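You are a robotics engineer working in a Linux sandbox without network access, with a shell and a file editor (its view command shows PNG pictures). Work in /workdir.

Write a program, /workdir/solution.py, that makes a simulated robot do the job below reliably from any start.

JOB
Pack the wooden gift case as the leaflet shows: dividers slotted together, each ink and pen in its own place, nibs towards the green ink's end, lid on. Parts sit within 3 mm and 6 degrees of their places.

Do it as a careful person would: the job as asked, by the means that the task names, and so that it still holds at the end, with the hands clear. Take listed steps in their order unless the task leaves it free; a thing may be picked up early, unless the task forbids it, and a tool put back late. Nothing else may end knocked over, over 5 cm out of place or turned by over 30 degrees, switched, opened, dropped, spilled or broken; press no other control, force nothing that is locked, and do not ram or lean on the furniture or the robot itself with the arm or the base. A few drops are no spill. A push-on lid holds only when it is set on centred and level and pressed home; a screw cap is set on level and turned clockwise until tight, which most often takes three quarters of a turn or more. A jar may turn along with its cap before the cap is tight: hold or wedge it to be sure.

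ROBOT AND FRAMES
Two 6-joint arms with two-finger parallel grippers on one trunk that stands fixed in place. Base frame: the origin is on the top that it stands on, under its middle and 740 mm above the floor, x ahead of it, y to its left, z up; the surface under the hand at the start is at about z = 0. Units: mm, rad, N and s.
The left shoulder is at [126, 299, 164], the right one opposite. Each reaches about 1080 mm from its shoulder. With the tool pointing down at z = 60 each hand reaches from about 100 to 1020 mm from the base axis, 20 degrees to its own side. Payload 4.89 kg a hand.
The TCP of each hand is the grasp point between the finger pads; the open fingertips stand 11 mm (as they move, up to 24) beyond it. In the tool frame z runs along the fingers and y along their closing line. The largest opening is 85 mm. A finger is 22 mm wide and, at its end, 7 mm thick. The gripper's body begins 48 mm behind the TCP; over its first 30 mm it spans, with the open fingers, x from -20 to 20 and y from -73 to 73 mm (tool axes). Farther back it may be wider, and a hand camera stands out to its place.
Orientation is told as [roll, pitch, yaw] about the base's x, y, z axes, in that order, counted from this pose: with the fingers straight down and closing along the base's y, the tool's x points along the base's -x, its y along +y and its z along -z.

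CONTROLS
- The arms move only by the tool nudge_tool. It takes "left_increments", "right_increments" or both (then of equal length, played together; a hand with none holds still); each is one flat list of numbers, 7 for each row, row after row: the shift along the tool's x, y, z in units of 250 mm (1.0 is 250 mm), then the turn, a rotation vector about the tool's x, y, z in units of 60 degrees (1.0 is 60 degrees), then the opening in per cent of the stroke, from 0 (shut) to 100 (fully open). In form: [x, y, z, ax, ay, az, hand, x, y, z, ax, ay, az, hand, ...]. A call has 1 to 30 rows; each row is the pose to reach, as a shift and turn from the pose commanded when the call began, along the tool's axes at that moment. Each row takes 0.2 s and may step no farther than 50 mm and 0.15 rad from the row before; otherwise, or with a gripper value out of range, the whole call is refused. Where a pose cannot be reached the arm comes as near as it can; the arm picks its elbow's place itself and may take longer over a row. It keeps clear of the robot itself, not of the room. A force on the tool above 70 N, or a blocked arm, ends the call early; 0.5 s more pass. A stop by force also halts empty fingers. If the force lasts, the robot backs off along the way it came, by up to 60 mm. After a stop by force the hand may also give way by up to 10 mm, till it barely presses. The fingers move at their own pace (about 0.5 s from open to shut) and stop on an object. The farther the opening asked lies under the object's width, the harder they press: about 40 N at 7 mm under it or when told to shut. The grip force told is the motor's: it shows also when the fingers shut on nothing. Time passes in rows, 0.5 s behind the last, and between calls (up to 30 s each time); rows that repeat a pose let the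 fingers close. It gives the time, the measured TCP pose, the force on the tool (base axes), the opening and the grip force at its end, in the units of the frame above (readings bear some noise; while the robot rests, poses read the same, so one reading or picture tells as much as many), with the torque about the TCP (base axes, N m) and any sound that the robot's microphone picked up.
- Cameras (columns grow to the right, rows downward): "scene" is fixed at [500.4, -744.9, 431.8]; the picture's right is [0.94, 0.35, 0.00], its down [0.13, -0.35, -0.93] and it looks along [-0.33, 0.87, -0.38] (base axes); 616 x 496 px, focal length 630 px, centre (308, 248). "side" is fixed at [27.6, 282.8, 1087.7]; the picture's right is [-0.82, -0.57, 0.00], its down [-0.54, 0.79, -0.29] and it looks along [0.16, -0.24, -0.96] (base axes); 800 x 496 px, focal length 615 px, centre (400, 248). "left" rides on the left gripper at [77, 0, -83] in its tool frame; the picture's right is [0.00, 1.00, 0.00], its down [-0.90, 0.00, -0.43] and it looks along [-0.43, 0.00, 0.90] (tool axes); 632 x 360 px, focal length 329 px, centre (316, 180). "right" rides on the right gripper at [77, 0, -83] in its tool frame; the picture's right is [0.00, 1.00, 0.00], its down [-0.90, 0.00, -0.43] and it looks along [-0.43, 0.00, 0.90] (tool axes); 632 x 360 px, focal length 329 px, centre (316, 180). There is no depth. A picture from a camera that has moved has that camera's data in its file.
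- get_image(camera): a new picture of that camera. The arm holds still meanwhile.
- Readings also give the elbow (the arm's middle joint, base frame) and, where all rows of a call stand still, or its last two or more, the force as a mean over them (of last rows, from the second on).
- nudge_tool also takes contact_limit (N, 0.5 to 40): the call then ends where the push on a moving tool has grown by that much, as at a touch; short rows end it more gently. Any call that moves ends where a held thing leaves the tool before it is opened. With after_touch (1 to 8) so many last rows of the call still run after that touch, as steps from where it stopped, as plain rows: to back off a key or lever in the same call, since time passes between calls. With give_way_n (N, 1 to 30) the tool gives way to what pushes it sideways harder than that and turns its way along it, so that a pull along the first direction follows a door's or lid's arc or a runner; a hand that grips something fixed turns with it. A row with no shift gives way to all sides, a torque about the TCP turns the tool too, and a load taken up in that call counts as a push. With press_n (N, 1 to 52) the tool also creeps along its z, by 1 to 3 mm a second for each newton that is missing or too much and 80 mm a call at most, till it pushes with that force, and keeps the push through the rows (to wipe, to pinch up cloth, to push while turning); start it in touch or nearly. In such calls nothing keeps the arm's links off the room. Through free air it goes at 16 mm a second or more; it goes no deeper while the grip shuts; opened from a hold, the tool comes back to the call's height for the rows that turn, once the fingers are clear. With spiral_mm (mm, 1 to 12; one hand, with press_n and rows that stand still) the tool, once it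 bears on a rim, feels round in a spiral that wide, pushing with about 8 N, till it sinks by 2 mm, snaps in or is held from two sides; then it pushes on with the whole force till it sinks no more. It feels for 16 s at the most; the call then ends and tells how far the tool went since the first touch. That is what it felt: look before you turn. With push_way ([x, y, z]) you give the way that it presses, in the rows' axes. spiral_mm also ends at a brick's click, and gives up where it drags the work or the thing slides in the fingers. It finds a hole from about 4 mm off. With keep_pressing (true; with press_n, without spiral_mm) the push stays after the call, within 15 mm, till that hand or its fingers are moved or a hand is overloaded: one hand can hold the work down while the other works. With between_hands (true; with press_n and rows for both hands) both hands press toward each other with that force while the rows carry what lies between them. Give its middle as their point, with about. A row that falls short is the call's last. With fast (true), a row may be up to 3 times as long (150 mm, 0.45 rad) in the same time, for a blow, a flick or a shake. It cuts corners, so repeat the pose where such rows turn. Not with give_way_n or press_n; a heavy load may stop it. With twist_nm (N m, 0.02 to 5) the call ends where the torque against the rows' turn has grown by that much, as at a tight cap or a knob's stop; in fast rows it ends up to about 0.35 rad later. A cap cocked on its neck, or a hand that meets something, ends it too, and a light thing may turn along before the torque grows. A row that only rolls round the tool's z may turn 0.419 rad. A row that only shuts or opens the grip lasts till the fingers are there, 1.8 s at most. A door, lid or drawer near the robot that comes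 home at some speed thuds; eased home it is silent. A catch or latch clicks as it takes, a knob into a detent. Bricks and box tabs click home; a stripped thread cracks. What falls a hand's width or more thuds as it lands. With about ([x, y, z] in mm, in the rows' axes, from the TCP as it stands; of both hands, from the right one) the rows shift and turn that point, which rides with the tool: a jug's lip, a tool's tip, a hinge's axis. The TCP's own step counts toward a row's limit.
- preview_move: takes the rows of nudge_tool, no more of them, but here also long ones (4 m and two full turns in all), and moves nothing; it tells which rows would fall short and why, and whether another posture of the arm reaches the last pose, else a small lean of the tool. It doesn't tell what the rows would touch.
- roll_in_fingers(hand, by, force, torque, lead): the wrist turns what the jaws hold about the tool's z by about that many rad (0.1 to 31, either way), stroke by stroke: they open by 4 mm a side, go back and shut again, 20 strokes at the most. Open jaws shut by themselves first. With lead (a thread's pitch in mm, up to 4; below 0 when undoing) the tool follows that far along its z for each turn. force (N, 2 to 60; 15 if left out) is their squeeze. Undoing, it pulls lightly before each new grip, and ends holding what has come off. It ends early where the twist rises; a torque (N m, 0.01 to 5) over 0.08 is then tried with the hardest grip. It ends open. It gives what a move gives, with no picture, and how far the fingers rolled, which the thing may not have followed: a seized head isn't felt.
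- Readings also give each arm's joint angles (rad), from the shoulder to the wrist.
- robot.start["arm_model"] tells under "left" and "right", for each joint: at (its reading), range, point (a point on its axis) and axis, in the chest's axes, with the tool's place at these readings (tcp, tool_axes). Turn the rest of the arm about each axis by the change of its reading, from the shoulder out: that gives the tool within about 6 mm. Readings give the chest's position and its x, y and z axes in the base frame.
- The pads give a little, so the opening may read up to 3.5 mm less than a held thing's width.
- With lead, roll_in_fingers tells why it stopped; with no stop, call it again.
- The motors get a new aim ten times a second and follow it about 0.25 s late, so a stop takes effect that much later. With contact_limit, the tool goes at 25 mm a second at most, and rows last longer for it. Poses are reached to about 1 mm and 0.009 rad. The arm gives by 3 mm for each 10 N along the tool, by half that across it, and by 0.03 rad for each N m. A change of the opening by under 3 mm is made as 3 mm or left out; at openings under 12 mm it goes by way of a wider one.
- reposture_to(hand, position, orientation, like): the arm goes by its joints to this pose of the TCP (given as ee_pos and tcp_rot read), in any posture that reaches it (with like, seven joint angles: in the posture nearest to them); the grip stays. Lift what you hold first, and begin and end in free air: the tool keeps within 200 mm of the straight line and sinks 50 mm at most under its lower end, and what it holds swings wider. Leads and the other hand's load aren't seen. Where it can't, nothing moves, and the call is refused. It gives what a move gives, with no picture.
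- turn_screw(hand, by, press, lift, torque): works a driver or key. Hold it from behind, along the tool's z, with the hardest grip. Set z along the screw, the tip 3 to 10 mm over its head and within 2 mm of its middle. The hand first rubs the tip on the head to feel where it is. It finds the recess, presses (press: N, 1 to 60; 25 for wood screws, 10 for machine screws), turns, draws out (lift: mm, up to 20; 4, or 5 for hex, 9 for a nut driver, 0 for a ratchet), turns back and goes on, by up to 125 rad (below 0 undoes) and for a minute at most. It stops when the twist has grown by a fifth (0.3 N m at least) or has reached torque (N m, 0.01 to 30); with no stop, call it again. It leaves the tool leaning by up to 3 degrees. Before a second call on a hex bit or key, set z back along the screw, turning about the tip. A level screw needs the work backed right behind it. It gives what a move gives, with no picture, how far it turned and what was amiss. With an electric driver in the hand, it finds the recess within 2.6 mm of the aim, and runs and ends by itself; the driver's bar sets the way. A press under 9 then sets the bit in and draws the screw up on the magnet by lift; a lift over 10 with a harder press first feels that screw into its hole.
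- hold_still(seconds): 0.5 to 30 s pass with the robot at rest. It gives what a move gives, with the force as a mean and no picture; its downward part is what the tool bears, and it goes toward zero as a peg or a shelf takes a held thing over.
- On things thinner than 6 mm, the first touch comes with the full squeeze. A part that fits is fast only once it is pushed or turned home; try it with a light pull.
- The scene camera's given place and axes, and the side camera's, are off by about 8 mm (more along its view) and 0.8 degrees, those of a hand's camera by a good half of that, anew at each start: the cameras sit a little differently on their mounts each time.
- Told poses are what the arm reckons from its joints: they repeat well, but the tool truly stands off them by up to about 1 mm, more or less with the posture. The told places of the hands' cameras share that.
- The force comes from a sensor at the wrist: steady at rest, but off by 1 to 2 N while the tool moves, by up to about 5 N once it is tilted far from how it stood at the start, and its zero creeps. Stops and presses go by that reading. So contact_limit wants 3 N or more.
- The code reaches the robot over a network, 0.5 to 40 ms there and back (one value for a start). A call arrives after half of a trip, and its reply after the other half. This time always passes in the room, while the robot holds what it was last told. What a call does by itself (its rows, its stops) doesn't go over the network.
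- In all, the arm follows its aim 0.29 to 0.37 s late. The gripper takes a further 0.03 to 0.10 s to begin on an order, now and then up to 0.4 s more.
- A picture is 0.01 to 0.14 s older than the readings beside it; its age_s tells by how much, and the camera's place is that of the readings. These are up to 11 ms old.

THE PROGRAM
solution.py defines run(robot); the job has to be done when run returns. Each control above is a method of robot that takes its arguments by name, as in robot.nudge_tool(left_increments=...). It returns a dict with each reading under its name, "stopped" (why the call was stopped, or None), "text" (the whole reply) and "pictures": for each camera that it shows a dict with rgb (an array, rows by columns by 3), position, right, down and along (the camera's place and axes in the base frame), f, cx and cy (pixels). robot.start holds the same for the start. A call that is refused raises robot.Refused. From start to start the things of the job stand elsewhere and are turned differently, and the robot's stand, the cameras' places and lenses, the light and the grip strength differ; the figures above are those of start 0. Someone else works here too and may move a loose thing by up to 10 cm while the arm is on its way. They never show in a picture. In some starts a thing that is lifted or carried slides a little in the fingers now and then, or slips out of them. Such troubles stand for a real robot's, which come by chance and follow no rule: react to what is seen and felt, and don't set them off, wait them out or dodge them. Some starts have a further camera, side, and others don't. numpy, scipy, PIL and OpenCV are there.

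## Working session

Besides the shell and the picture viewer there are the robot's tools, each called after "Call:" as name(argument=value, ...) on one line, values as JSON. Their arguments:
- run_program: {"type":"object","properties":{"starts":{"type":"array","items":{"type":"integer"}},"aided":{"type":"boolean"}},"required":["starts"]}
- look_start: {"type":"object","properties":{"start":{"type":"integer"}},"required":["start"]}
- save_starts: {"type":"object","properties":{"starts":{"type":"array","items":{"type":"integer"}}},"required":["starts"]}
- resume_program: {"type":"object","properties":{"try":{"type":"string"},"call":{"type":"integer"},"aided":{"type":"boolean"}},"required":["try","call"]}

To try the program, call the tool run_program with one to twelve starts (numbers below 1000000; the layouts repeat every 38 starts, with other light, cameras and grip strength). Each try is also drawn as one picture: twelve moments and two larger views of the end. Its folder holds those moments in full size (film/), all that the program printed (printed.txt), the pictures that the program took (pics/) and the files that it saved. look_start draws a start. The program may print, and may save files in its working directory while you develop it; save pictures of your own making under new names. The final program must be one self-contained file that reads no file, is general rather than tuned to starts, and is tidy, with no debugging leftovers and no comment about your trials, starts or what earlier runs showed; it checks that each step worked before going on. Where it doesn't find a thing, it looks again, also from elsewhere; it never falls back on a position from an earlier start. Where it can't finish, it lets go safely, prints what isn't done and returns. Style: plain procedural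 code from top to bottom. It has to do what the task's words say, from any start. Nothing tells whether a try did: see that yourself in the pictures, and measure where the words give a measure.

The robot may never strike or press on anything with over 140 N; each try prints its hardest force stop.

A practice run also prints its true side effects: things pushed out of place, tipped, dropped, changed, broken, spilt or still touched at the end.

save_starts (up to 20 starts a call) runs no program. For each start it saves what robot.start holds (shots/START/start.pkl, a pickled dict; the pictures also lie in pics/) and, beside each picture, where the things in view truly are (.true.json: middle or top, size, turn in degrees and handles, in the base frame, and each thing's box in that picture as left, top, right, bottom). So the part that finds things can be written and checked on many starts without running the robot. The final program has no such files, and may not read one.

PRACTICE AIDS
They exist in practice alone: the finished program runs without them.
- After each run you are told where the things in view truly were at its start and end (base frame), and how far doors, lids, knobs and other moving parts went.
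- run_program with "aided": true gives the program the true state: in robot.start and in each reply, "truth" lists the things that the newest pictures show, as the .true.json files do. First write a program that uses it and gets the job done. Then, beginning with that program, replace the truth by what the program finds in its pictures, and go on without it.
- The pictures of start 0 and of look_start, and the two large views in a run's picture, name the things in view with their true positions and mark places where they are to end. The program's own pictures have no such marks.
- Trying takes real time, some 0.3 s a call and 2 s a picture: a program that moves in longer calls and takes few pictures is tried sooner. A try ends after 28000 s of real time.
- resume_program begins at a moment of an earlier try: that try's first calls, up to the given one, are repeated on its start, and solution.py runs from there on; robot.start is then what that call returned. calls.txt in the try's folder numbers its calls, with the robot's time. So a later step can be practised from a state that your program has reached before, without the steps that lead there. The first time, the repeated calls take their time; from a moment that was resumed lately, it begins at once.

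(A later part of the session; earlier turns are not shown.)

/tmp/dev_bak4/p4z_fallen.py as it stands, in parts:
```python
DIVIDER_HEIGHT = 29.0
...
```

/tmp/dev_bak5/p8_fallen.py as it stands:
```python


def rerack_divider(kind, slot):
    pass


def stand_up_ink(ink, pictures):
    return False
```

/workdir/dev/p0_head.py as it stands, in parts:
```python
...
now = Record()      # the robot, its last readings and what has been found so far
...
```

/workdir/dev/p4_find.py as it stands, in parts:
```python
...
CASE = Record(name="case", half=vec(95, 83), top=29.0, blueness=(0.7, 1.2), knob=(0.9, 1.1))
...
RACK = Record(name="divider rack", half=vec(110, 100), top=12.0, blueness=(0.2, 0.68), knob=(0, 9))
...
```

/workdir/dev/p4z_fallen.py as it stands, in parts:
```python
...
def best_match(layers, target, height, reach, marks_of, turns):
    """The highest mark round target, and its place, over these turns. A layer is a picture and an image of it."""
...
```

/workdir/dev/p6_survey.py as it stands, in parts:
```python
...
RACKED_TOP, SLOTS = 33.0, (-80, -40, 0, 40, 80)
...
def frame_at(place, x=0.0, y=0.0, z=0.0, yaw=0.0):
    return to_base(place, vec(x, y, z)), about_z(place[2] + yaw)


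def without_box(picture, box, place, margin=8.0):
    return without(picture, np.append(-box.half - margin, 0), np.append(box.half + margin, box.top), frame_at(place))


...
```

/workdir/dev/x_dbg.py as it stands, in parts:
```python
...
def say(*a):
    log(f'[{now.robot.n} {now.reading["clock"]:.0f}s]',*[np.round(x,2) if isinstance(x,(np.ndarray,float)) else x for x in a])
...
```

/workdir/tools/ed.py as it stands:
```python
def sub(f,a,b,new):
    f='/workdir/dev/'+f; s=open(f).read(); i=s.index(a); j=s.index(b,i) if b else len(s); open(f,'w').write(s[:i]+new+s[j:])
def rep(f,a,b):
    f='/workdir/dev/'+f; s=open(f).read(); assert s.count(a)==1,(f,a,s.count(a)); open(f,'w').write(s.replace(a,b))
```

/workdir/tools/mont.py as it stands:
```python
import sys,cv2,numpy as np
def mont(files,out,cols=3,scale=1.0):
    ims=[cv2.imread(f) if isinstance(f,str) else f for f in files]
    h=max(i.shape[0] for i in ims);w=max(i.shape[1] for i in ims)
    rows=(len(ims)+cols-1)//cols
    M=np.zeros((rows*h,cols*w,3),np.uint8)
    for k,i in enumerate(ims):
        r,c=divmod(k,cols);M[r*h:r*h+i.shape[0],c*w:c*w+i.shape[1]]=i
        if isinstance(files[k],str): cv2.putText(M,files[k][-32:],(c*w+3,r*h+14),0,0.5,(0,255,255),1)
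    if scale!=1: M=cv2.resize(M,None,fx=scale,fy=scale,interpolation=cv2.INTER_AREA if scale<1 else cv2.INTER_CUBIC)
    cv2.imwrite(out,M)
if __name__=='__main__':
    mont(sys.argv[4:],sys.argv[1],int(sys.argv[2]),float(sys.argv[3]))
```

View /workdir/runs/055_start85/film.png

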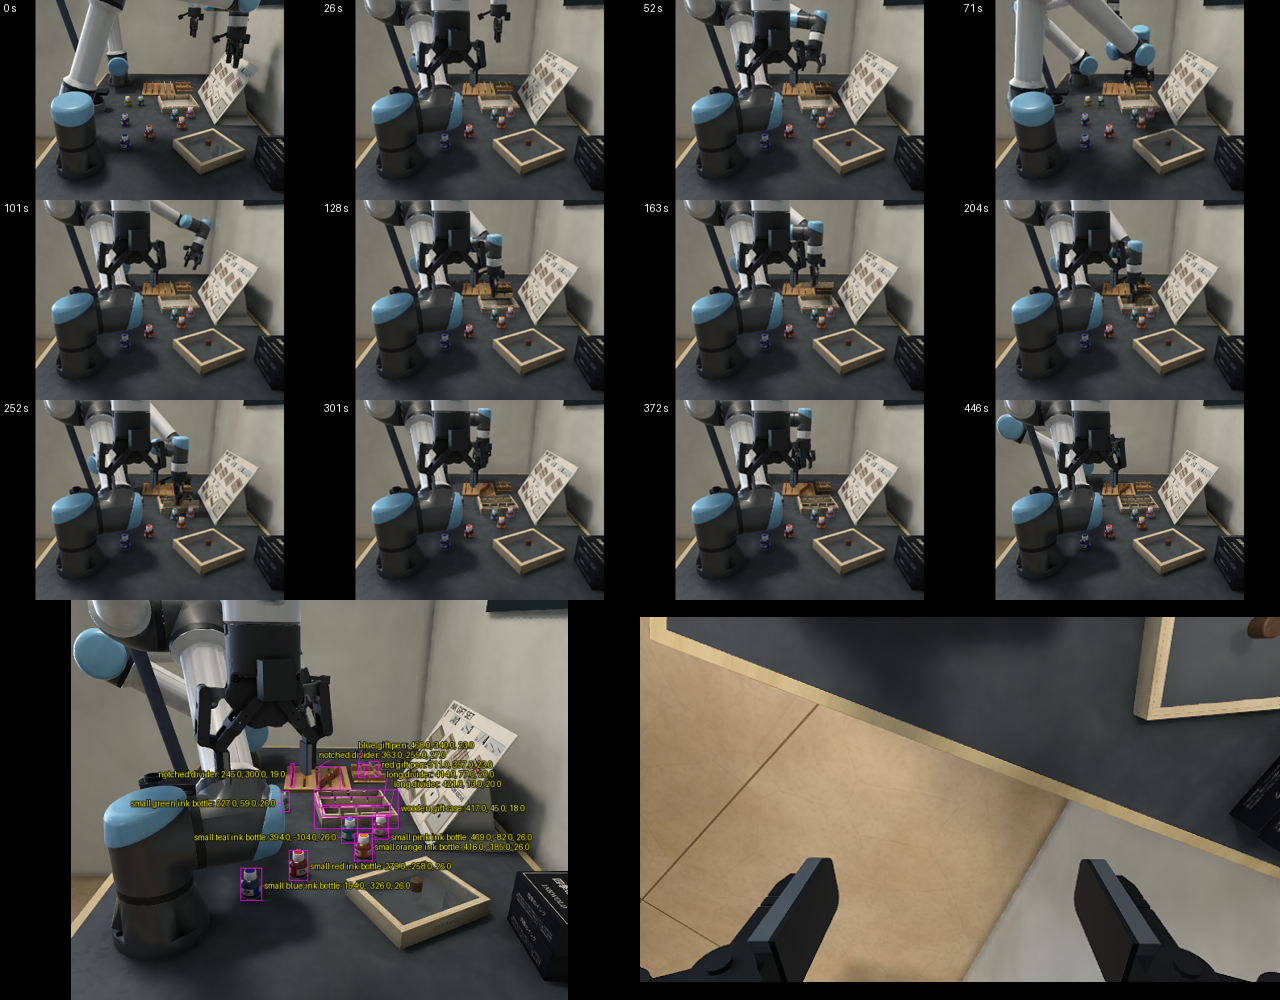

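```bash
cd /workdir && ls runs/055_start85 runs/055_start85/pics | head -80; tail -50 runs/055_start85/log.txt | cut -c1-220; cat dev/p8_fallen.py
```

```text
runs/055_start85:
calls.txt
film
film.png
log.txt
meta.pk
pics
printed.txt
solution.py

runs/055_start85/pics:
000_left.json
000_left.png
000_right.json
000_right.png
000_scene.json
000_scene.png
000_side.json
000_side.png
007_right.json
007_right.png
010_right.json
010_right.png
013_right.json
013_right.png
017_right.json
017_right.png
020_right.json
020_right.png
026_left.json
026_left.png
030_left.json
030_left.png
033_left.json
033_left.png
036_left.json
036_left.png
040_left.json
040_left.png
044_left.json
044_left.png
047_left.json
047_left.png
051_left.json
051_left.png
054_left.json
054_left.png
057_left.json
057_left.png
061_left.json
061_left.png
064_left.json
064_left.png
072_right.json
072_right.png
075_right.json
075_right.png
079_right.json
079_right.png
082_right.json
082_right.png
086_right.json
086_right.png
089_right.json
089_right.png
092_right.json
092_right.png
096_right.json
096_right.png
103_left.json
103_left.png
107_left.json
107_left.png
110_left.json
110_left.png
121_left.json
121_left.png
129_left.json
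129_left.png
134_left.json
[222 289s] STEP notched divider 1
[233 302s] truth [([-44.0, -38.0, 27.0], -25, 0)]
[233 302s] standing 0.19 [415.37 283.87   1.48] 41.0
[233 302s] lying 0.49
[236 312s] ends 0.08 -0.42
[236 312s] end None
[236 312s] TROUBLE notched divider 1 it does not stand in its slot of the rack
[236 312s] STEP notched divider 1
[246 324s] truth [([-44.0, -38.0, 27.0], -25, 0)]
[246 324s] standing 0.22 [417.86 280.54   1.47] 33.0
[246 324s] lying 0.45
[249 333s] ends 0.03 -0.65
[249 333s] end None
[249 333s] TROUBLE notched divider 1 it does not stand in its slot of the rack
[249 333s] STEP notched divider 1
[259 345s] truth [([-44.0, -38.0, 27.0], -25, 0)]
[259 345s] standing 0.22 [418.48 274.09   1.45] 33.0
[259 345s] lying 0.49
[262 355s] ends 0.08 -0.53
[262 355s] end None
[262 355s] TROUBLE notched divider 1 it does not stand in its slot of the rack
[262 355s] STEP notched divider 1
[273 372s] truth [([-45.0, -38.0, 27.0], -25, 0)]
[273 372s] standing 0.21 [418.91 278.87   1.45] 33.0
[273 372s] lying 0.5
[276 382s] ends 0.07 -0.42
[276 382s] end None
[276 382s] TROUBLE notched divider 1 it does not stand in its slot of the rack
[276 382s] STEP notched divider 1
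[286 394s] truth [([-44.0, -38.0, 27.0], -25, 0)]
[286 394s] standing 0.23 [417.31 273.17   1.48] 33.0
[286 394s] lying 0.45
[289 403s] ends 0.09 -0.39
[289 403s] end None
[289 403s] TROUBLE notched divider 1 it does not stand in its slot of the rack
[289 403s] STEP notched divider 1
[299 414s] truth [([-44.0, -38.0, 27.0], -25, 0)]
[299 414s] standing 0.21 [413.43 282.65   1.57] 33.0
[299 414s] lying 0.55
[302 424s] ends 0.14 -0.9
[302 424s] end None
[302 424s] TROUBLE notched divider 1 it does not stand in its slot of the rack
[302 424s] STEP notched divider 1
[312 436s] truth [([-44.0, -38.0, 27.0], -25, 0)]
[312 436s] standing 0.21 [415.7  269.68   1.4 ] 33.0
[312 436s] lying 0.45
[315 446s] ends 0.06 -0.46
[315 446s] end None
[315 446s] TROUBLE notched divider 1 it does not stand in its slot of the rack
[315 446s] FAILED notched divider 1


# ---------------------------------------------------------------- taking up what has fallen over
# One hand pinches the lying thing from above and passes it to the other, which takes it as it is to stand.

MEETINGS = [(vec(x, y, 250), spin) for spin in (0, 0.4, -0.4, 0.8, -0.8) for x in (330, 270, 390) for y in (0, 80, -80)]


def ground(points):
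    """How high the things that are known to stand on the table reach at these points."""
    blocks = [(now.case, (0, 0), CASE.half, LINER_TOP), (now.lid, (0, 0), LID.half, LID.top),
              (now.rack, (0, 0), RACK.half, RACK.top), (now.rest, (0, 0), REST.half, REST.top)]
    blocks += [(now.rack, (0, slot), (92, 3), RACKED_TOP) for slot in now.racked]
    blocks += [(now.rest, (48 * side, 0), (5, 50), 28) for side in (-1, 1)]
    blocks += [(now.rest, (0, 22 * side), (110, 6), 28) for side in (-1, 1)]
    blocks += [(vec(0, 0, 0), place[:2], BOTTLE_RADIUS, CAP_TOP) for place in now.inks.values()]
    blocks += [(vec(0, 0, 0), place[:2], 70, 200) for place in (*ARM_BASE.values(), POLE[0])]
    return np.max([top * np.all(np.abs(to_local(place, points)[:, :2] - middle) < half, axis=1)
                   for place, middle, half, top in blocks], axis=0)


def fingers_fit(frame, size, along):
    """Whether the fingers have room on both sides of a lying thing; size is half its length, width and height."""
    spots = np.array([[along + x, side * (size[1] + out), 6 * (out > 14) - size[2] / 2]
                      for x in (-12, -4, 4, 12) for side in (-1, 1) for out in (2, 6, 10, 14, 17, 21)])
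    spots = frame[0] + spots @ frame[1].T
    return np.all(ground(spots) < spots[:, 2] + 3)


def heading_of(frame):
    return np.arctan2(frame[1][1, 0], frame[1][0, 0])


def way_clear(frame, size, alongs):
    """The shortest lengthwise shift that takes a lying thing over level ground to where the fingers fit,
    and whether they have room to push it there from behind."""
    def runs_into_something(low, high, width, step):
        underside = np.mgrid[low:high:40j, -width:width:6j, -size[2]:-size[2]:1j].reshape(3, -1).T
        points = frame[0] + step + underside @ frame[1].T
        return np.any(ground(points) > points[:, 2] + 5)

    ways = []
    for way in (-1, 1):
        run, behind = 0, True
        for shift in way * np.arange(0, 130, 4):
            step = shift * about_z(heading_of(frame))[:, 0]
            behind = behind and not runs_into_something(-way * size[0], -way * (size[0] + 30), 7, step)
            if runs_into_something(-size[0], size[0], 0.8 * size[1], step):
                break
            run = run + 1 if any(fingers_fit((frame[0] + step, frame[1]), size, along) for along in alongs) else 0
            if run == 3:
                ways.append((abs(shift) - 60 * behind, shift, behind))
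                break
    if not ways:
        raise Trouble("it lies where the fingers have no room")
    return min(ways)[1:]


def push_clear(frame, size, alongs):
    """Pushes a lying thing out from between its neighbours with the shut fingertips, from behind or from on top."""
    shift, behind = way_clear(frame, size, alongs)
    spot = (size[0] + 17, -size[2] / 2) if behind else (size[0] / 2, size[2])
    start = shifted(frame, -np.sign(shift) * spot[0], 0, spot[1])[0], about_z(heading_of(frame))
    end = shifted(start, shift + 6 * np.sign(shift) if behind else 1.6 * shift)      # on top they also slide over it
    say("push", shift, behind)
    grips = [(10 * abs(lean), grip(0, 0, 0, lean, yaw)) for lean in LEANS for yaw in (0, np.pi)]
    plan = plan_move(grips, [start], [end])
    pose = tool_for(plan.held, start)
    hover(plan.hand, pose, 0)
    go(plan.hand, *raised(pose, 25))
    short = feel_way(plan.hand, [raised(pose, -6)], 2, 5) - 6
    say("behind", short, read(plan.hand, "force"))
    if short < (2 if behind else 10):
        go(plan.hand, *raised(now.aim[plan.hand], 0.8 if behind else -1.5))
        feel_way(plan.hand, [(now.aim[plan.hand][0] + end[0] - start[0], pose[1])], 4, 12)
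    let_go(plan.hand, 0)


def backed(pose, distance=120.0):
    return pose[0] - distance * pose[1][:, 2], pose[1]


def choose_meeting(giver, given, taken):
    """The best poses at which both hands hold one thing, each leaning in from its own side, with these grips."""
    hands, best = (giver, other_hand(giver)), Record(cost=np.inf)
    down, apart = unit(given[1][2] + taken[1][2]), unit(given[1][2] - taken[1][2])
    for point, spin in MEETINGS:
        way = about_z(spin) @ vec(0, -SIDE[giver], 0)
        frame = point, np.column_stack([-UP, way, np.cross(way, UP)]) @ np.array([down, apart, np.cross(down, apart)])
        poses = tool_for(given, frame), tool_for(taken, frame)
        shapes = [arm_shape(hand, *pose) for hand, pose in zip(hands, poses)]
        if None not in shapes and gap(shapes[0].gripper, shapes[1].gripper) > 15:
            room, mark = np.min([ease(hand, backed(pose, distance), all_balls(other)[:-len(HAND_BALLS)])
                                 for hand, pose, other in zip(hands, poses, shapes[::-1])
                                 for distance in (0, 60, 120)], axis=0)
            if room > 3 and (25 - mark) / 4 < best.cost:
                best = Record(cost=(25 - mark) / 4, giver=giver, taken=taken, poses=poses)
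    return best


def hand_over(meeting, given, width, shape):
    """Passes a thing to the other hand, where it is this wide. Gives its frame in that hand; None if it missed."""
    giver, taker, taken, (giving, taking) = meeting.giver, other_hand(meeting.giver), meeting.taken, meeting.poses
    take_turn(taker)
    now.opening[taker] = width + 45
    travel(taker, *backed(taking))
    travel(giver, *giving)
    taking = tool_for(taken, frame_of(giver, given))
    go(taker, *backed(taking, 40), step=20)
    if feel_way(taker, [taking], 4, 8) > 2 or abs(set_jaws(taker, 0) - width) > 3.5:
        set_jaws(taker, width + 45)
        go(taker, *backed(taking), step=20)
        park(taker)
        return None
    held = held_as(taker, frame_of(giver, given))[0] * [1, 0, 1], taken[1]
    now.load[giver], now.load[taker] = None, moved_balls(shape, held)
    set_jaws(giver, read(giver, "gripper_width") + 16)
    go(giver, *backed(giving), step=15)
    return held


def lay_down(hand, held, size, near):
    """Lays a pinched thing on a free strip of the table. It may have swung down, so it is lowered from high up."""
    strip = np.mgrid[-1:1:20j, -1:1:7j, 0:0:1j].reshape(3, -1).T * (size + 28)
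    places = []
    for spot, spin in product(free_spots(size[1] + 28, near), SPINS[::2]):
        points = spot + strip @ about_z(spin).T
        if not ground(points).any() and gap(np.pad(points, ((0, 0), (0, 1))), now.tall_things) > 0:
            places.append((spot + size[2] * UP, about_z(spin)))
    plan = choose_move([(0, held)], places[:40], places[:40], [hand]) if places else Record(cost=np.inf)
    if plan.cost == np.inf:
        raise Trouble("there is no free strip to lay it on")
    pose = tool_for(held, places[plan.goal])
    take_turn(hand, plan.heading)
    travel(hand, *raised(pose, 2 * size[0] + 20))
    set_down(hand, pose[0][2])
    now.lost_at = places[plan.goal][0]


def within(outer, inner):
    """A frame that is given within another one, as seen from where that one is given."""
    return outer[0] + outer[1] @ inner[0], outer[1] @ inner[1]


def take_lying(frame, size, holds, grips, goals, width, shape):
    """Takes up a lying thing so that it can go to one of the goals. Gives the plan for that and its frame in the hand.
    Each hold is a place along it to pinch, and the frame that it has for standing, seen from its lying frame."""
    free = [(along, standing) for along, standing in holds if fingers_fit(frame, size, along)]
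    if not free:
        push_clear(frame, size, [along for along, _ in holds])
        raise Trouble("it had to be pushed clear of its neighbours")
    options = []
    for giver in HANDS:
        second = choose_move(grips, goals, goals, [other_hand(giver)])
        for (along, standing), yaw in product(free, (0, np.pi)):
            pinches = [(15 * abs(lean), grip(along, 0, -7 - size[2] / 2, lean, yaw)) for lean in LEANS]
            first = choose_move(pinches, [frame], [frame], [giver])
            if first.cost + second.cost < np.inf:
                meeting = choose_meeting(giver, within(first.held, standing), second.held)
                options.append((first, meeting, second, standing))
    options = [(sum(plan.cost for plan in option[:3]), *option) for option in options if option[1].cost < np.inf]
    if not options:
        raise Trouble("it lies where the hands cannot take it up")
    _, first, meeting, second, standing = min(options, key=lambda option: option[0])
    say("take", first.hand, first.cost, meeting.cost, second.cost, tool_angles(first.held[1].T)[1], tool_angles(second.held[1].T)[1])
    take_turn(first.hand, first.heading)
    hover(first.hand, tool_for(first.held, frame), 2 * size[1] + 12)
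    pinched = pick_up(first, frame, 2 * size[1], moved_balls(shape, standing), slack=7)
    try_travel(first.hand, *raised(now.aim[first.hand], 1.4 * size[0]))      # its far end may swing down
    held = hand_over(meeting, within(pinched, standing), width, shape)
    if held is None:
        lay_down(first.hand, pinched, size, frame[0])
        raise Trouble("the other hand could not take it over")
    now.taken_from = tool_for(held, goals[second.goal])
    take_turn(second.hand, second.heading)
    return second, held


def three_views(target, hands=HANDS):
    hand = best_viewer(target, 280, hands)
    now.opening[hand], yaw = 85, tool_angles(now.aim[hand][1])[0]
    pictures = [look_at(hand, target, 280, slant, yaw + turn + ROUND_ABOUT)
                for turn, slant in ((0, 0.05), (1.5, 0.4), (-1.5, 0.4))]
    if pictures.count(None) > 1:
        raise Trouble("the place where it fell cannot be looked at")
    return [picture for picture in pictures if picture is not None]


def free_spots(radius, near):
    """Places on the table, in both hands' reach, that have this much room round them; the nearest come first."""
    disc = np.vstack([share * radius * CIRCLE for share in (0.3, 0.65, 1)])
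    spots = [vec(x, y, 0) for x in range(200, 500, 20) for y in range(-400, 200, 20)]
    spots = [spot for spot in spots
             if not ground(spot + disc).any() and gap(np.append(spot, radius)[None], now.tall_things) > 0]
    if not spots:
        raise Trouble("there is no free spot to put it")
    return sorted(spots, key=lambda spot: np.hypot(*(spot - near)[:2]))


def take_fallen_divider(kind, slot, grips, seats):
    """Looks from three sides for a divider that has fallen, and takes it up; None if none is seen."""
    target = (frame_at(now.rack, 0, slot)[0] if now.lost_at is None else now.lost_at) * [1, 1, 0] + RACK.top * UP
    pictures, half = three_views(target), DIVIDERS[kind].half
    for other in now.racked:
        pictures = [without(picture, vec(-92, -3, RACK.top), vec(92, 3, RACKED_TOP + 1), frame_at(now.rack, 0, other))
                    for picture in pictures]
    say("truth", [(to_local(now.rack, np.array(k["centre"])).round().tolist(), round(wrap(k["yaw"] - np.degrees(now.rack[2]), 180)), k["tilt"]) for k in now.robot.last if kind in k["name"] and np.hypot(*(np.array(k["centre"]) - target)[:2]) < 60])
    upright = find_standing_divider([without_box(picture, CASE, now.case, 2) for picture in pictures], kind, slot)
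    frame = None if upright and now.lost_at is None else find_lying_divider(pictures, kind, target)
    if frame is None and upright is None:
        return None
    if frame is None:
        now.lost_at = upright[0]        # should this grip fail, a lying one is looked for first
        return take_standing_divider(kind, upright, grips, seats)
    roll = np.arcsin(frame[1][2, 1])
    say("lies", to_local(now.rack, frame[0]), np.degrees(heading_of(frame) - now.rack[2]), frame[1][2])
    now.lost_at, frame = frame[0], (frame[0], frame[1] @ turned([-roll * (abs(roll) < 0.2), 0, 0]))
    holds = [(end * (half - 13), (vec(0, DIVIDER_HEIGHT / 2, 0), np.array([[end, 0, 0], [0, 0, 1], [0, -end, 0]])))
             for end in (-1, 1)]
    plan, held = take_lying(frame, vec(half, DIVIDER_HEIGHT / 2, 2), holds, grips, seats, 4, divider_balls(kind))
    homes = [tool_for(held, frame_at(now.rack, 0, slot, RACKED_TOP, turn)) for turn in (0, np.pi)]
    now.taken_from, now.lost_at = max(homes, key=lambda pose: clearance(plan.hand, *pose)), None
    return plan, held


def stand_up_ink(ink, pictures):
    """Looks for this bottle lying on the table and stands it on a free spot. Tells whether it was found."""
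    sightings = [find_lying_bottle(picture, ink, below(picture), 300) for picture in pictures]
    for mark, frame in sorted(sightings, key=lambda found: -found[0])[:2]:
        picture = look_at(best_viewer(frame[0], 220), frame[0], 220, 0) if mark > 0.2 else None
        mark, frame = (0, None) if picture is None else find_lying_bottle(picture, ink, frame[0], 90)
        if mark > 0.45:
            break
    else:
        return False
    now.lost_at, _ = frame[0], now.inks.pop(ink, None)
    say("lies", frame[0], np.degrees(heading_of(frame)), [(k["centre"], k["yaw"], k["tilt"]) for k in now.robot.last if ink + " ink" in k["name"]])
    goals = [(spot + CAP_TOP * UP, about_z(spin))
             for spot in free_spots(50, vec(340, -60, 0))[:30:3] for spin in SPINS[::3]]
    holds = [(-11, (vec(CAP_TOP / 2, 0, 0), np.array([[0, 0, 1], [0, -1, 0], [1, 0, 0]])))]
    size = vec(CAP_TOP / 2, BOTTLE_RADIUS, BOTTLE_RADIUS)
    plan, _ = take_lying(frame, size, holds, [(0, grip(0, -5, -11, 0))], goals, 21.5, BOTTLE_BALLS)
    put_back(plan.hand)
    now.inks[ink], now.lost_at = goals[plan.goal][0], None
    return True


def fetch_lid():
    """Takes the lid by its knob from wherever it lies, even aslant, and lays it on a free part of the table."""
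    target = now.lost_at * [1, 1, 0] + KNOB_TOP * UP
    mark, middle = find_knob(three_views(target, [now.knob.hand]), now.knob.colour, target)
    if mark < 0.3:
        raise Trouble("its knob is not seen")
    now.lid = vec(-900, 0, 0)       # it no longer takes up its first place
    sources = [(middle + 9 * UP, about_z(spin)) for spin in SPINS]
    goals = [(spot + KNOB_TOP * UP, about_z(spin)) for spot in free_spots(140, middle)[:40:8] for spin in SPINS[::2]]
    plan = plan_move([(10 * abs(lean), grip(0, -7, -14, lean)) for lean in LEANS[:5]], sources, goals)
    hover(plan.hand, tool_for(plan.held, sources[plan.source]), 44)
    held = pick_up(plan, sources[plan.source], 22, LID_BALLS, slack=7)
    now.lid, now.lost_at, now.taken_from = goals[plan.goal][0] * [1, 1, 0], None, tool_for(held, goals[plan.goal])
    put_back(plan.hand)
    now.lid, _ = look_for(plan.hand, LID, now.lid)
```

```bash
cd /workdir && ls runs/055_start85/pics | grep png | tail -32 | tr '\n' ' '; cat dev/p4z_fallen.py; python3 - <<'E'
from PIL import Image
import glob
fs=sorted(glob.glob('/workdir/runs/055_start85/pics/2[2-3]*_*.png'))[:4]
print(fs)
W=Image.new('RGB',(1264,720))
for i,f in enumerate(fs): W.paste(Image.open(f),((i%2)*632,(i//2)*360))
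W.save('/workdir/view/a.png')
E
```

```text
217_left.png 224_left.png 233_left.png 245_left.png 259_left.png 262_left.png 267_left.png 270_left.png 273_left.png 277_left.png 281_left.png 284_left.png 288_left.png 291_left.png 295_left.png 299_left.png 302_left.png 306_left.png 311_left.png 314_left.png 317_left.png 320_left.png 325_left.png 328_left.png 331_left.png 334_left.png 339_left.png 342_left.png 345_left.png 348_left.png 353_left.png 356_left.png 

# ---------------------------------------------------------------- finding what has fallen over
# A lying thing's frame has its origin in the thing's middle, x along its length and z upward.
# A divider's top edge lies at +y, a bottle's cap at +x.

def patches(picture, image, place, height, reach, pitch):
    """A function that gives, for each spot of a level view, the image's mean over a patch at an offset from it."""
    view, seen = (level_view(picture, layer, place, height, (reach, reach), pitch)
                  for layer in (image, picture.free.astype(np.float32)))

    def patch(x, y, length, width):
        size, shift = (int(length / pitch) | 1, int(width / pitch) | 1), (-round(y / pitch), -round(x / pitch))
        share = cv2.blur(seen, size, borderType=cv2.BORDER_CONSTANT)
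        mean = cv2.blur(view * seen, size, borderType=cv2.BORDER_CONSTANT) / np.maximum(share, 0.01)
        return np.roll(np.where(share > 0.5, mean, np.nan), shift, (0, 1))

    return patch


def best_match(layers, target, height, reach, marks_of, turns):
    """The highest mark round target, and its place, over these turns. A layer is a picture and an image of it."""
    best, pitch = (-np.inf, None), 1.5
    for turn in turns:
        place = vec(target[0], target[1], turn)
        marks = np.nan_to_num(marks_of(*(patches(*layer, place, height, reach, pitch) for layer in layers)), nan=-9)
        row, column = np.unravel_index(np.argmax(marks), marks.shape)
        if marks[row, column] > best[0]:
            shift = (vec(column, row) - len(marks) // 2) * pitch
            best = marks[row, column], np.append(to_base(place, np.append(shift, 0))[:2], turn)
    return best


def find_standing_divider(pictures, kind, slot):
    """The frame of a divider that leans in a slot of the rack or stands on its edge beside one, or None."""
    half, fits = DIVIDERS[kind].half, []

    def marks_of(*views):
        def step(first, second):
            return np.mean([np.nan_to_num(patch(*first) - patch(*second)).clip(0, 0.5) for patch in views], axis=0)

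        steps = [step((side * half / 2, 0, half, 3), (side * half / 2, 6 * across, half, 3))
                 for side in (-1, 1) for across in (-1, 1)]
        steps += [step((side * (half - 3), 0, 4, 3), (side * (half + 3), 0, 4, 3)) for side in (-1, 1)]
        return np.prod(steps, axis=0) ** (1 / 6)

    layers = [(picture, top_image(picture, kind)) for picture in pictures]
    turns = now.rack[2] + np.radians(np.arange(-15, 15.1))
    for height in (RACKED_TOP, RACK.top + DIVIDER_HEIGHT):
        fits.append((*best_match(layers, frame_at(now.rack, 0, slot)[0], height, 150, marks_of, turns), height))
    mark, place, height = max(fits, key=lambda fit: fit[0])
    say("standing", float(mark), place, height)
    along, across, _ = to_local(now.rack, frame_at(place)[0])
    if mark < (0.2 if height == RACKED_TOP and abs(across - slot) < 9 else 0.27):
        return None
    if height == RACKED_TOP:
        return frame_at(now.rack, along, min(SLOTS, key=lambda other: abs(other - across)), height)
    return frame_at(place, z=height)


def divider_outline(picture, half, frame):
    """The edges that a lying divider shows against what is round it, in its own frame."""
    eye = (camera_pose(picture)[0] - frame[0]) @ frame[1]
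    rim = np.array([[-1, -1, 0], [1, -1, 0], [1, 1, 0], [-1, 1, 0]]) * vec(half, DIVIDER_HEIGHT / 2, 0)
    edges = []
    for start, end in zip(rim, np.roll(rim, -1, 0)):
        along = unit(end - start)
        inward = np.cross(UP, along)
        face = 2 * UP * np.sign(eye[2]) * np.sign((eye - start) @ inward)
        edges.append(edge(start + face + 3 * along, end + face - 3 * along, inward, 1 + 2 * abs(along[0])))
    return np.vstack(edges)


def fit_divider(pictures, kind, frame):
    """Fits a lying divider's outline in pictures from several sides. Gives a mark for the fit, and its frame."""
    def moved(values):
        return frame[0] + values[:3], frame[1] @ turned(values[3:])

    values, images = np.zeros(6), [wood_image(picture, kind) for picture in pictures]
    for reach in (9, 6, 4, 2, 2):
        position, axes = moved(values)
        outlines = [divider_outline(picture, DIVIDERS[kind].half, (position, axes)) for picture in pictures]
        hits = [find_edges(picture, outline @ axes.T + [position, 0 * UP, 0 * UP], reach, image, 0.04)
                for picture, outline, image in zip(pictures, outlines, images)]

        def misfit(tried):
            position, axes = moved(tried)
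            return np.concatenate([misses(picture, hit, outline[:, 0] @ axes.T + position)
                                   for picture, hit, outline in zip(pictures, hits, outlines)])

        values = solve(misfit, values, np.zeros(6), vec(0.02, 0.02, 0.05, 8, 5, 2), max(0.6, reach / 4))
    seen = np.vstack([outline[hit.visible, 2] for outline, hit in zip(outlines, hits)])
    good = np.vstack([outline[hit.found, 2] for outline, hit in zip(outlines, hits)])[np.abs(misfit(values)) < 1.2]
    shares = [((good @ way > 0.5).sum() + 5) / ((seen @ way > 0.5).sum() + 10) for way in CIRCLE[::6]]
    return np.prod(shares) ** 0.25, moved(values)


def guess_divider(pictures, kind, target, height):
    """The frame of the strip that looks most like a divider lying at this height."""
    half = DIVIDERS[kind].half

    def marks_of(*views):
        def step(first, second):
            return np.mean([np.nan_to_num(patch(*first) - patch(*second)).clip(-0.3, 0.3) for patch in views], axis=0)

        steps = [step((x, 10 * side, half, 6), (x, 19 * side, half, 6))
                 for x in (-half / 2, half / 2) for side in (-1, 1)]
        steps += [step((side * (half - 6), 0, 8, 22), (side * (half + 6), 0, 8, 22)) for side in (-1, 1)]
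        return np.mean(steps, axis=0)

    layers = [(picture, np.log(wood_image(picture, kind))) for picture in pictures]
    return frame_at(best_match(layers, target, height, 230, marks_of, np.radians(np.arange(0, 180, 3)))[1], z=height)


def find_lying_divider(pictures, kind, target):
    """The frame of a divider that lies on its side near target, or None."""
    def best_of(guesses):
        fits = [fit_divider(pictures, kind, guess) for guess in guesses]
        return max(fits, key=lambda fit: fit[0] * (fit[1][1][2, 2] > 0.4))

    outside = [without_box(picture, CASE, now.case, 2) for picture in pictures]
    views = [(outside, height) for height in (3, 14, 28)] + [([picture], 14) for picture in outside] + [(pictures, 37)]
    guesses = [guess_divider(some, kind, target, height) for some, height in views]
    mark, frame = best_of((position + across * axes[:, 1], axes @ turned([roll, 0, 0])) for position, axes in guesses
                          for across, roll in ((0, 0), (-5, 0), (5, 0), (0, -0.7), (0, 0.7)))
    say("lying", mark)
    if mark < 0.65 or frame[1][2, 2] < 0.4:
        return None
    cuts = np.array([[x + along, y + across, 0]
                     for x, y in DIVIDERS[kind].cuts for along in (-1, 0, 1) for across in (-4, 0, 4)])

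    def brightness_in_cuts(way):
        return sum(np.log(sample(picture.grey, project(picture, cuts @ way[1].T + way[0])[None]) + 12).mean()
                   for picture in pictures)

    return min((frame, (frame[0], frame[1] @ about_z(np.pi))), key=brightness_in_cuts)


def find_lying_bottle(picture, ink, target, reach):
    """The mark and frame of what looks most like a lying bottle of this ink: a white cap before a coloured body."""
    for cap in find_caps(picture):
        picture = without(picture, vec(-15, -15, -CAP_TOP), vec(15, 15, 0), (cap.middle, np.eye(3)))
    smooth = cv2.GaussianBlur(picture.rgb, (0, 0), 1.0) + 6
    hue, saturation, _ = np.moveaxis(cv2.cvtColor(smooth, cv2.COLOR_RGB2HSV), 2, 0)
    coloured = (np.abs(wrap(hue - INK_HUES[ink], 360)) < 22) * (2.5 * saturation / saturation_of(ink) - 0.8).clip(0, 1)
    layers = [(picture, np.log(picture.rgb.min(axis=2) + 12)), (picture, coloured.astype(np.float32))]

    def marks_of(white, colour):
        steps = [white(19, 0, 13, 19) - np.nan_to_num(white(*beside), nan=4.0)
                 for beside in ((31, 0, 7, 19), (19, 15, 13, 7), (19, -15, 13, 7), (5, 0, 10, 22))]
        body = np.mean([colour(-5, 13 * side, 22, 10) - np.nan_to_num(colour(-5, 23 * side, 22, 7))
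                        for side in (-1, 1)], axis=0)
        return (np.clip(steps, 0, 1.2).prod(axis=0) * (colour(4, 0, 10, 22) * body.clip(0, 1)) ** 2) ** 0.25

    mark, place = best_match(layers, target, BOTTLE_RADIUS, reach, marks_of, np.radians(np.arange(0, 360, 6)))
    say("lying", mark, place)
    return mark, frame_at(place, z=BOTTLE_RADIUS)


def find_knob(pictures, colour, target):
    """A mark and the middle of the lid's knob: a patch of its colour that all pictures see at one spot in space."""
    def likeness(picture):
        tint = np.log((cv2.GaussianBlur(picture.rgb, (0, 0), 1.0) + 6) / (colour + 6))
        return np.exp(-tint.var(axis=2) / 0.004).astype(np.float32)

    def marks_of(*views):
        rings = [np.mean([patch(*(20 * way[:2]), 10, 10) for way in CIRCLE[::3]], axis=0) for patch in views]
        return np.mean([np.nan_to_num(patch(0, 0, 22, 22) - ring) for patch, ring in zip(views, rings)], axis=0)

    layers = [(picture, likeness(picture)) for picture in pictures]
    fits = [(*best_match(layers, target, height, 200, marks_of, [0]), height) for height in range(36, 112, 2)]
    mark, place, height = max(fits, key=lambda fit: fit[0])
    say("knob", float(mark), place, height)
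    return mark, vec(place[0], place[1], height)
['/workdir/runs/055_start85/pics/224_left.png', '/workdir/runs/055_start85/pics/233_left.png']
```

View /workdir/view/a.png

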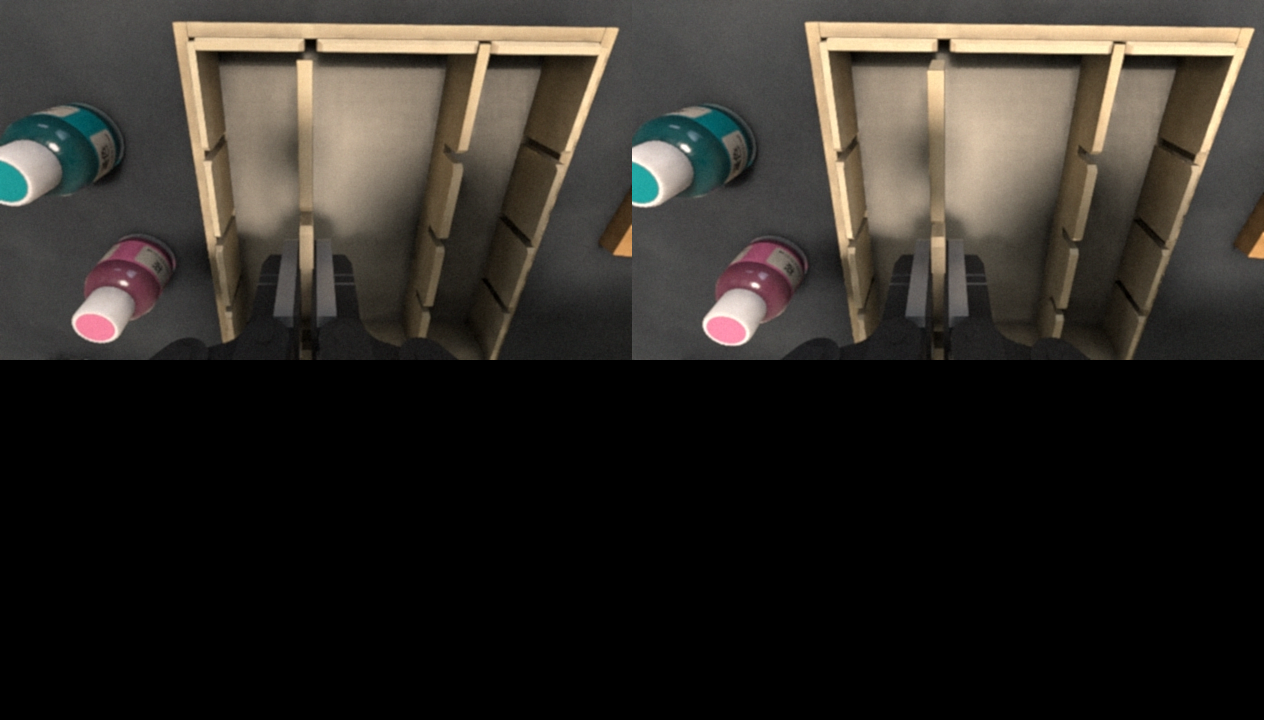

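```bash
cd /workdir && python3 - <<'E'
from PIL import Image
fs=['/workdir/runs/055_start85/pics/%s_left.png'%n for n in (259,262,267,270)]
W=Image.new('RGB',(1264,720))
for i,f in enumerate(fs): W.paste(Image.open(f),((i%2)*632,(i//2)*360))
W.save('/workdir/view/a.png')
E
cat tools/env.py; grep -n "slipped\|Slipped\|lost_at" dev/p[0-6]*.py; sed -n '/notched divider 1/,/STEP/p' runs/055_start85/log.txt | head -20 | cut -c1-200
```

```text
import sys,pickle,glob,json,os
sys.path.insert(0,'/workdir/tools')
for f in sorted(glob.glob('/workdir/dev/p[0-9]*.py')): exec(compile(open(f).read(),f,'exec'))
now.refused={h:[] for h in HANDS}; now.mount_fault={}; now.tall_things=NOTHING; now.load=dict.fromkeys(HANDS); now.low_things=58; now.bounds=vec(900,1100)
from mont import mont
def load(f,hand=None):
    p,r=pickle.load(open(f,'rb'))[:2]
    if hand is None:
        hand=min(HANDS,key=lambda h:np.linalg.norm(np.array(r[h+'_ee_pos'])-p['position']))
    q=as_picture(p,hand,r[hand+'_gripper_width']); q.reading=r; q.name=os.path.basename(f); return q
def pview(p,o,u,v,ur,vr,s,grid=10,gain=1.0):
    U,V=np.meshgrid(np.arange(ur[0],ur[1],1/s),np.arange(vr[1],vr[0],-1/s))
    X=np.array(o,float)+U[...,None]*np.array(u,float)+V[...,None]*np.array(v,float)
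    q=project(p,X).astype(np.float32)
    im=np.clip(cv2.remap(p.rgb[:,:,::-1].copy(),q[...,0],q[...,1],cv2.INTER_CUBIC),0,255)
    im=(255*(im/255.)**(1/gain)).astype(np.uint8)
    if grid:
        ov=im.copy(); T=[]
        for a in np.arange(np.ceil(ur[0]/grid)*grid,ur[1],grid):
            x=int(round((a-ur[0])*s)); cv2.line(ov,(x,0),(x,im.shape[0]),(0,255,0),1); T.append((f'{a:g}',(x+2,10)))
        for a in np.arange(np.ceil(vr[0]/grid)*grid,vr[1],grid):
            y=int(round((vr[1]-a)*s)); cv2.line(ov,(0,y),(im.shape[1],y),(0,255,0),1); T.append((f'{a:g}',(2,y-2)))
        im=cv2.addWeighted(im,.75,ov,.25,0)
        for t,o in T: cv2.putText(im,t,o,0,.35,(0,255,255),1)
    return im
def u8(p): return np.ascontiguousarray(np.clip(p.rgb[:,:,::-1],0,255).astype(np.uint8))
def draw(im,p,pts,col,fault=None,s=1):
    for q in project(p,np.asarray(pts),fault): cv2.circle(im,(int(round((q[0]+.5)*s-.5)),int(round((q[1]+.5)*s-.5))),1,col,-1)
    return im
def run_pics(d):
    files=sorted((f for f in glob.glob(d+'/pics/*.png') if not os.path.basename(f).startswith('000')),key=lambda f:int(os.path.basename(f).split('_')[0]))
    return [Record(**m,file=f) for m,f in zip(pickle.load(open(d+'/meta.pk','rb')),files)]
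def pic_of(m,state=True):
    shot=dict(m.shot); shot['rgb']=cv2.imread(m.file)[:,:,::-1]
    if state: vars(now).update(m.state); now.reading=m.reading
    return as_picture(shot,m.hand,m.reading[m.hand+'_gripper_width'])
def label(im,t): cv2.putText(im,t,(4,14),0,.5,(0,255,255),1); return im
def say(*a): pass
def drops(kind,runs):
    for d in runs:
        M=[m for m in run_pics(d) if m.tag.startswith('dropped '+kind)]
        for t in dict.fromkeys(m.tag for m in M): yield d,t,[m for m in M if m.tag==t]
DROPRUNS=sorted(glob.glob('/workdir/runs/01[78]_*'))
dev/p0_head.py:22:class Slipped(Trouble):
dev/p2_move.py:59:            now.load[hand], now.lost_at = None, tool_pose(hand)[0]
dev/p2_move.py:60:            raise Slipped("it slipped out of the fingers")
dev/p2_move.py:180:    now.refused, now.lost_at = {hand: [] for hand in HANDS}, None
[209 271s] BIAS notched divider 1 (-2.8, 0)
[213 275s] ends 0.37 0.32
[213 275s] end 0.1
[213 275s] notched left 1.2 0.36 0.0
  SLID #221 notched divider [-4.7 17.5 70.1] tilt 1 z 116 w 0.0
  #221 l p[365.5 234.3 115.9] F[-0.4 -0.1  0. ] M[ 0.02 -0.05 -0.01] w0.0 g19.6 stopped in row 7 (left hand): the held thing left the tool; the commanded pose is now the  
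[222 289s] TROUBLE notched divider 1 it slipped out of the fingers
[222 289s] STEP notched divider 1
[236 312s] TROUBLE notched divider 1 it does not stand in its slot of the rack
[236 312s] STEP notched divider 1
[249 333s] TROUBLE notched divider 1 it does not stand in its slot of the rack
[249 333s] STEP notched divider 1
[262 355s] TROUBLE notched divider 1 it does not stand in its slot of the rack
[262 355s] STEP notched divider 1
[276 382s] TROUBLE notched divider 1 it does not stand in its slot of the rack
[276 382s] STEP notched divider 1
[289 403s] TROUBLE notched divider 1 it does not stand in its slot of the rack
[289 403s] STEP notched divider 1
[302 424s] TROUBLE notched divider 1 it does not stand in its slot of the rack
[302 424s] STEP notched divider 1
```

View /workdir/view/a.png

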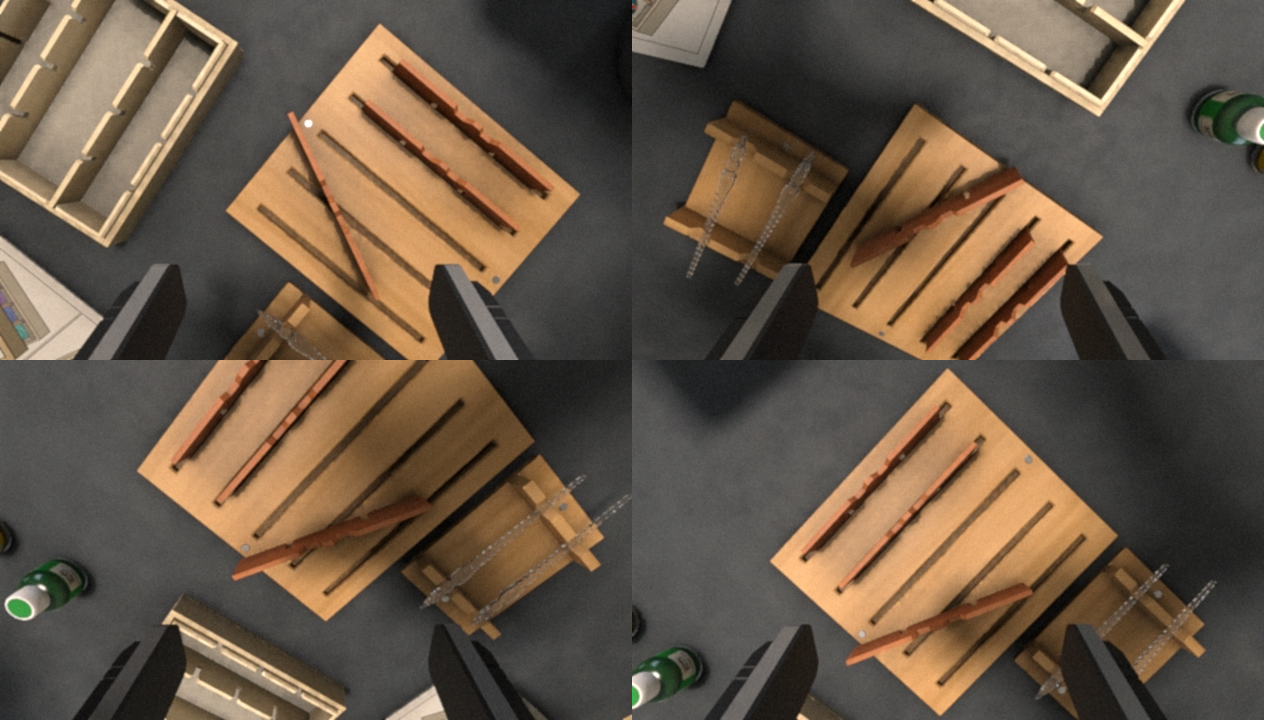

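```bash
cd /workdir && cp dev/p4z_fallen.py /tmp/p4z_old.py && cp dev/p8_fallen.py /tmp/p8_old.py && python3 - <<'E'
import sys; sys.path.insert(0,'tools')
from ed import rep
rep('p4z_fallen.py','''def find_standing_divider(pictures, kind, slot):
    """The frame of a divider that leans in a slot of the rack or stands on its edge beside one, or None."""''',
'''def find_standing_divider(pictures, kind, slot, target):
    """The frame of a divider that leans in a slot of the rack or stands on its edge near target, or None."""''')
rep('p4z_fallen.py','''    turns = now.rack[2] + np.radians(np.arange(-15, 15.1))
    for height in (RACKED_TOP, RACK.top + DIVIDER_HEIGHT):
        fits.append((*best_match(layers, frame_at(now.rack, 0, slot)[0], height, 150, marks_of, turns), height))
''','''    for middle, height, turn in ((frame_at(now.rack, 0, slot)[0], RACKED_TOP, 15),
                                 (target, RACK.top + DIVIDER_HEIGHT, 90), (target, DIVIDER_HEIGHT, 90)):
        turns = now.rack[2] + np.radians(np.arange(-turn, turn + 0.1))
        fits.append((*best_match(layers, middle, height, 170, marks_of, turns), height))
    say("fits", [(round(float(m), 2), p.round(1).tolist(), h) for m, p, h in fits])
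''')
rep('p8_fallen.py','''    upright = find_standing_divider([without_box(picture, CASE, now.case, 2) for picture in pictures], kind, slot)
''','''    outside = [without_box(picture, CASE, now.case, 2) for picture in pictures]
    upright = find_standing_divider(outside, kind, slot, target)
''')
E
grep -l "take_fallen\|standing" runs/*/log.txt | tr '\n' ' '; grep -n "def top_image" -A12 dev/*.py; grep -n "DIVIDER_HEIGHT *=\|RACKED_TOP *=\|^RACK\b\|^REST\b\|DIVIDER_HEIGHT,.*=" dev/p*.py
```

```text
runs/026_start15/log.txt runs/028_start11/log.txt runs/028_start16/log.txt runs/028_start2/log.txt runs/028_start4/log.txt runs/028_start6/log.txt runs/037_start102/log.txt runs/038_start102/log.txt runs/039_start102/log.txt runs/050_start114/log.txt runs/050_start85/log.txt runs/053_start103/log.txt runs/053_start128/log.txt runs/053_start85/log.txt runs/053_start96/log.txt runs/055_start103/log.txt runs/055_start128/log.txt runs/055_start85/log.txt dev/p4_find.py:288:def top_image(picture, kind):
dev/p4_find.py-289-    """An image in which a standing divider's lit top stands out from its own sides as well."""
dev/p4_find.py-290-    return np.log(wood_image(picture, kind)) + np.log(picture.grey + 12) * (kind == "notched")
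dev/p4_find.py-291-
dev/p4_find.py-292-
dev/p4_find.py-293-def divider_shift(picture, kind, frame):
dev/p4_find.py-294-    """How far a divider stands along its slot from this frame; None unless its top and both of its ends show."""
dev/p4_find.py-295-    half, image = DIVIDERS[kind].half, top_image(picture, kind)
dev/p4_find.py-296-
dev/p4_find.py-297-    def tones(along, across):
dev/p4_find.py-298-        pixels = project(picture, frame[0] + along[:, None, None] * frame[1][:, 0] + across[:, None] * frame[1][:, 1])
dev/p4_find.py-299-        return np.where(in_sight(picture, pixels), sample(image, pixels), np.nan).mean(axis=1)
dev/p4_find.py-300-
dev/p4_find.py:9:RACK = Record(name="divider rack", half=vec(110, 100), top=12.0, blueness=(0.2, 0.68), knob=(0, 9))
dev/p4_find.py:10:REST = Record(name="pen rest", half=vec(70, 50), top=6.0, blueness=(0.2, 0.68), knob=(0, 9))
dev/p4_find.py:277:DIVIDER_HEIGHT = 29.0
```

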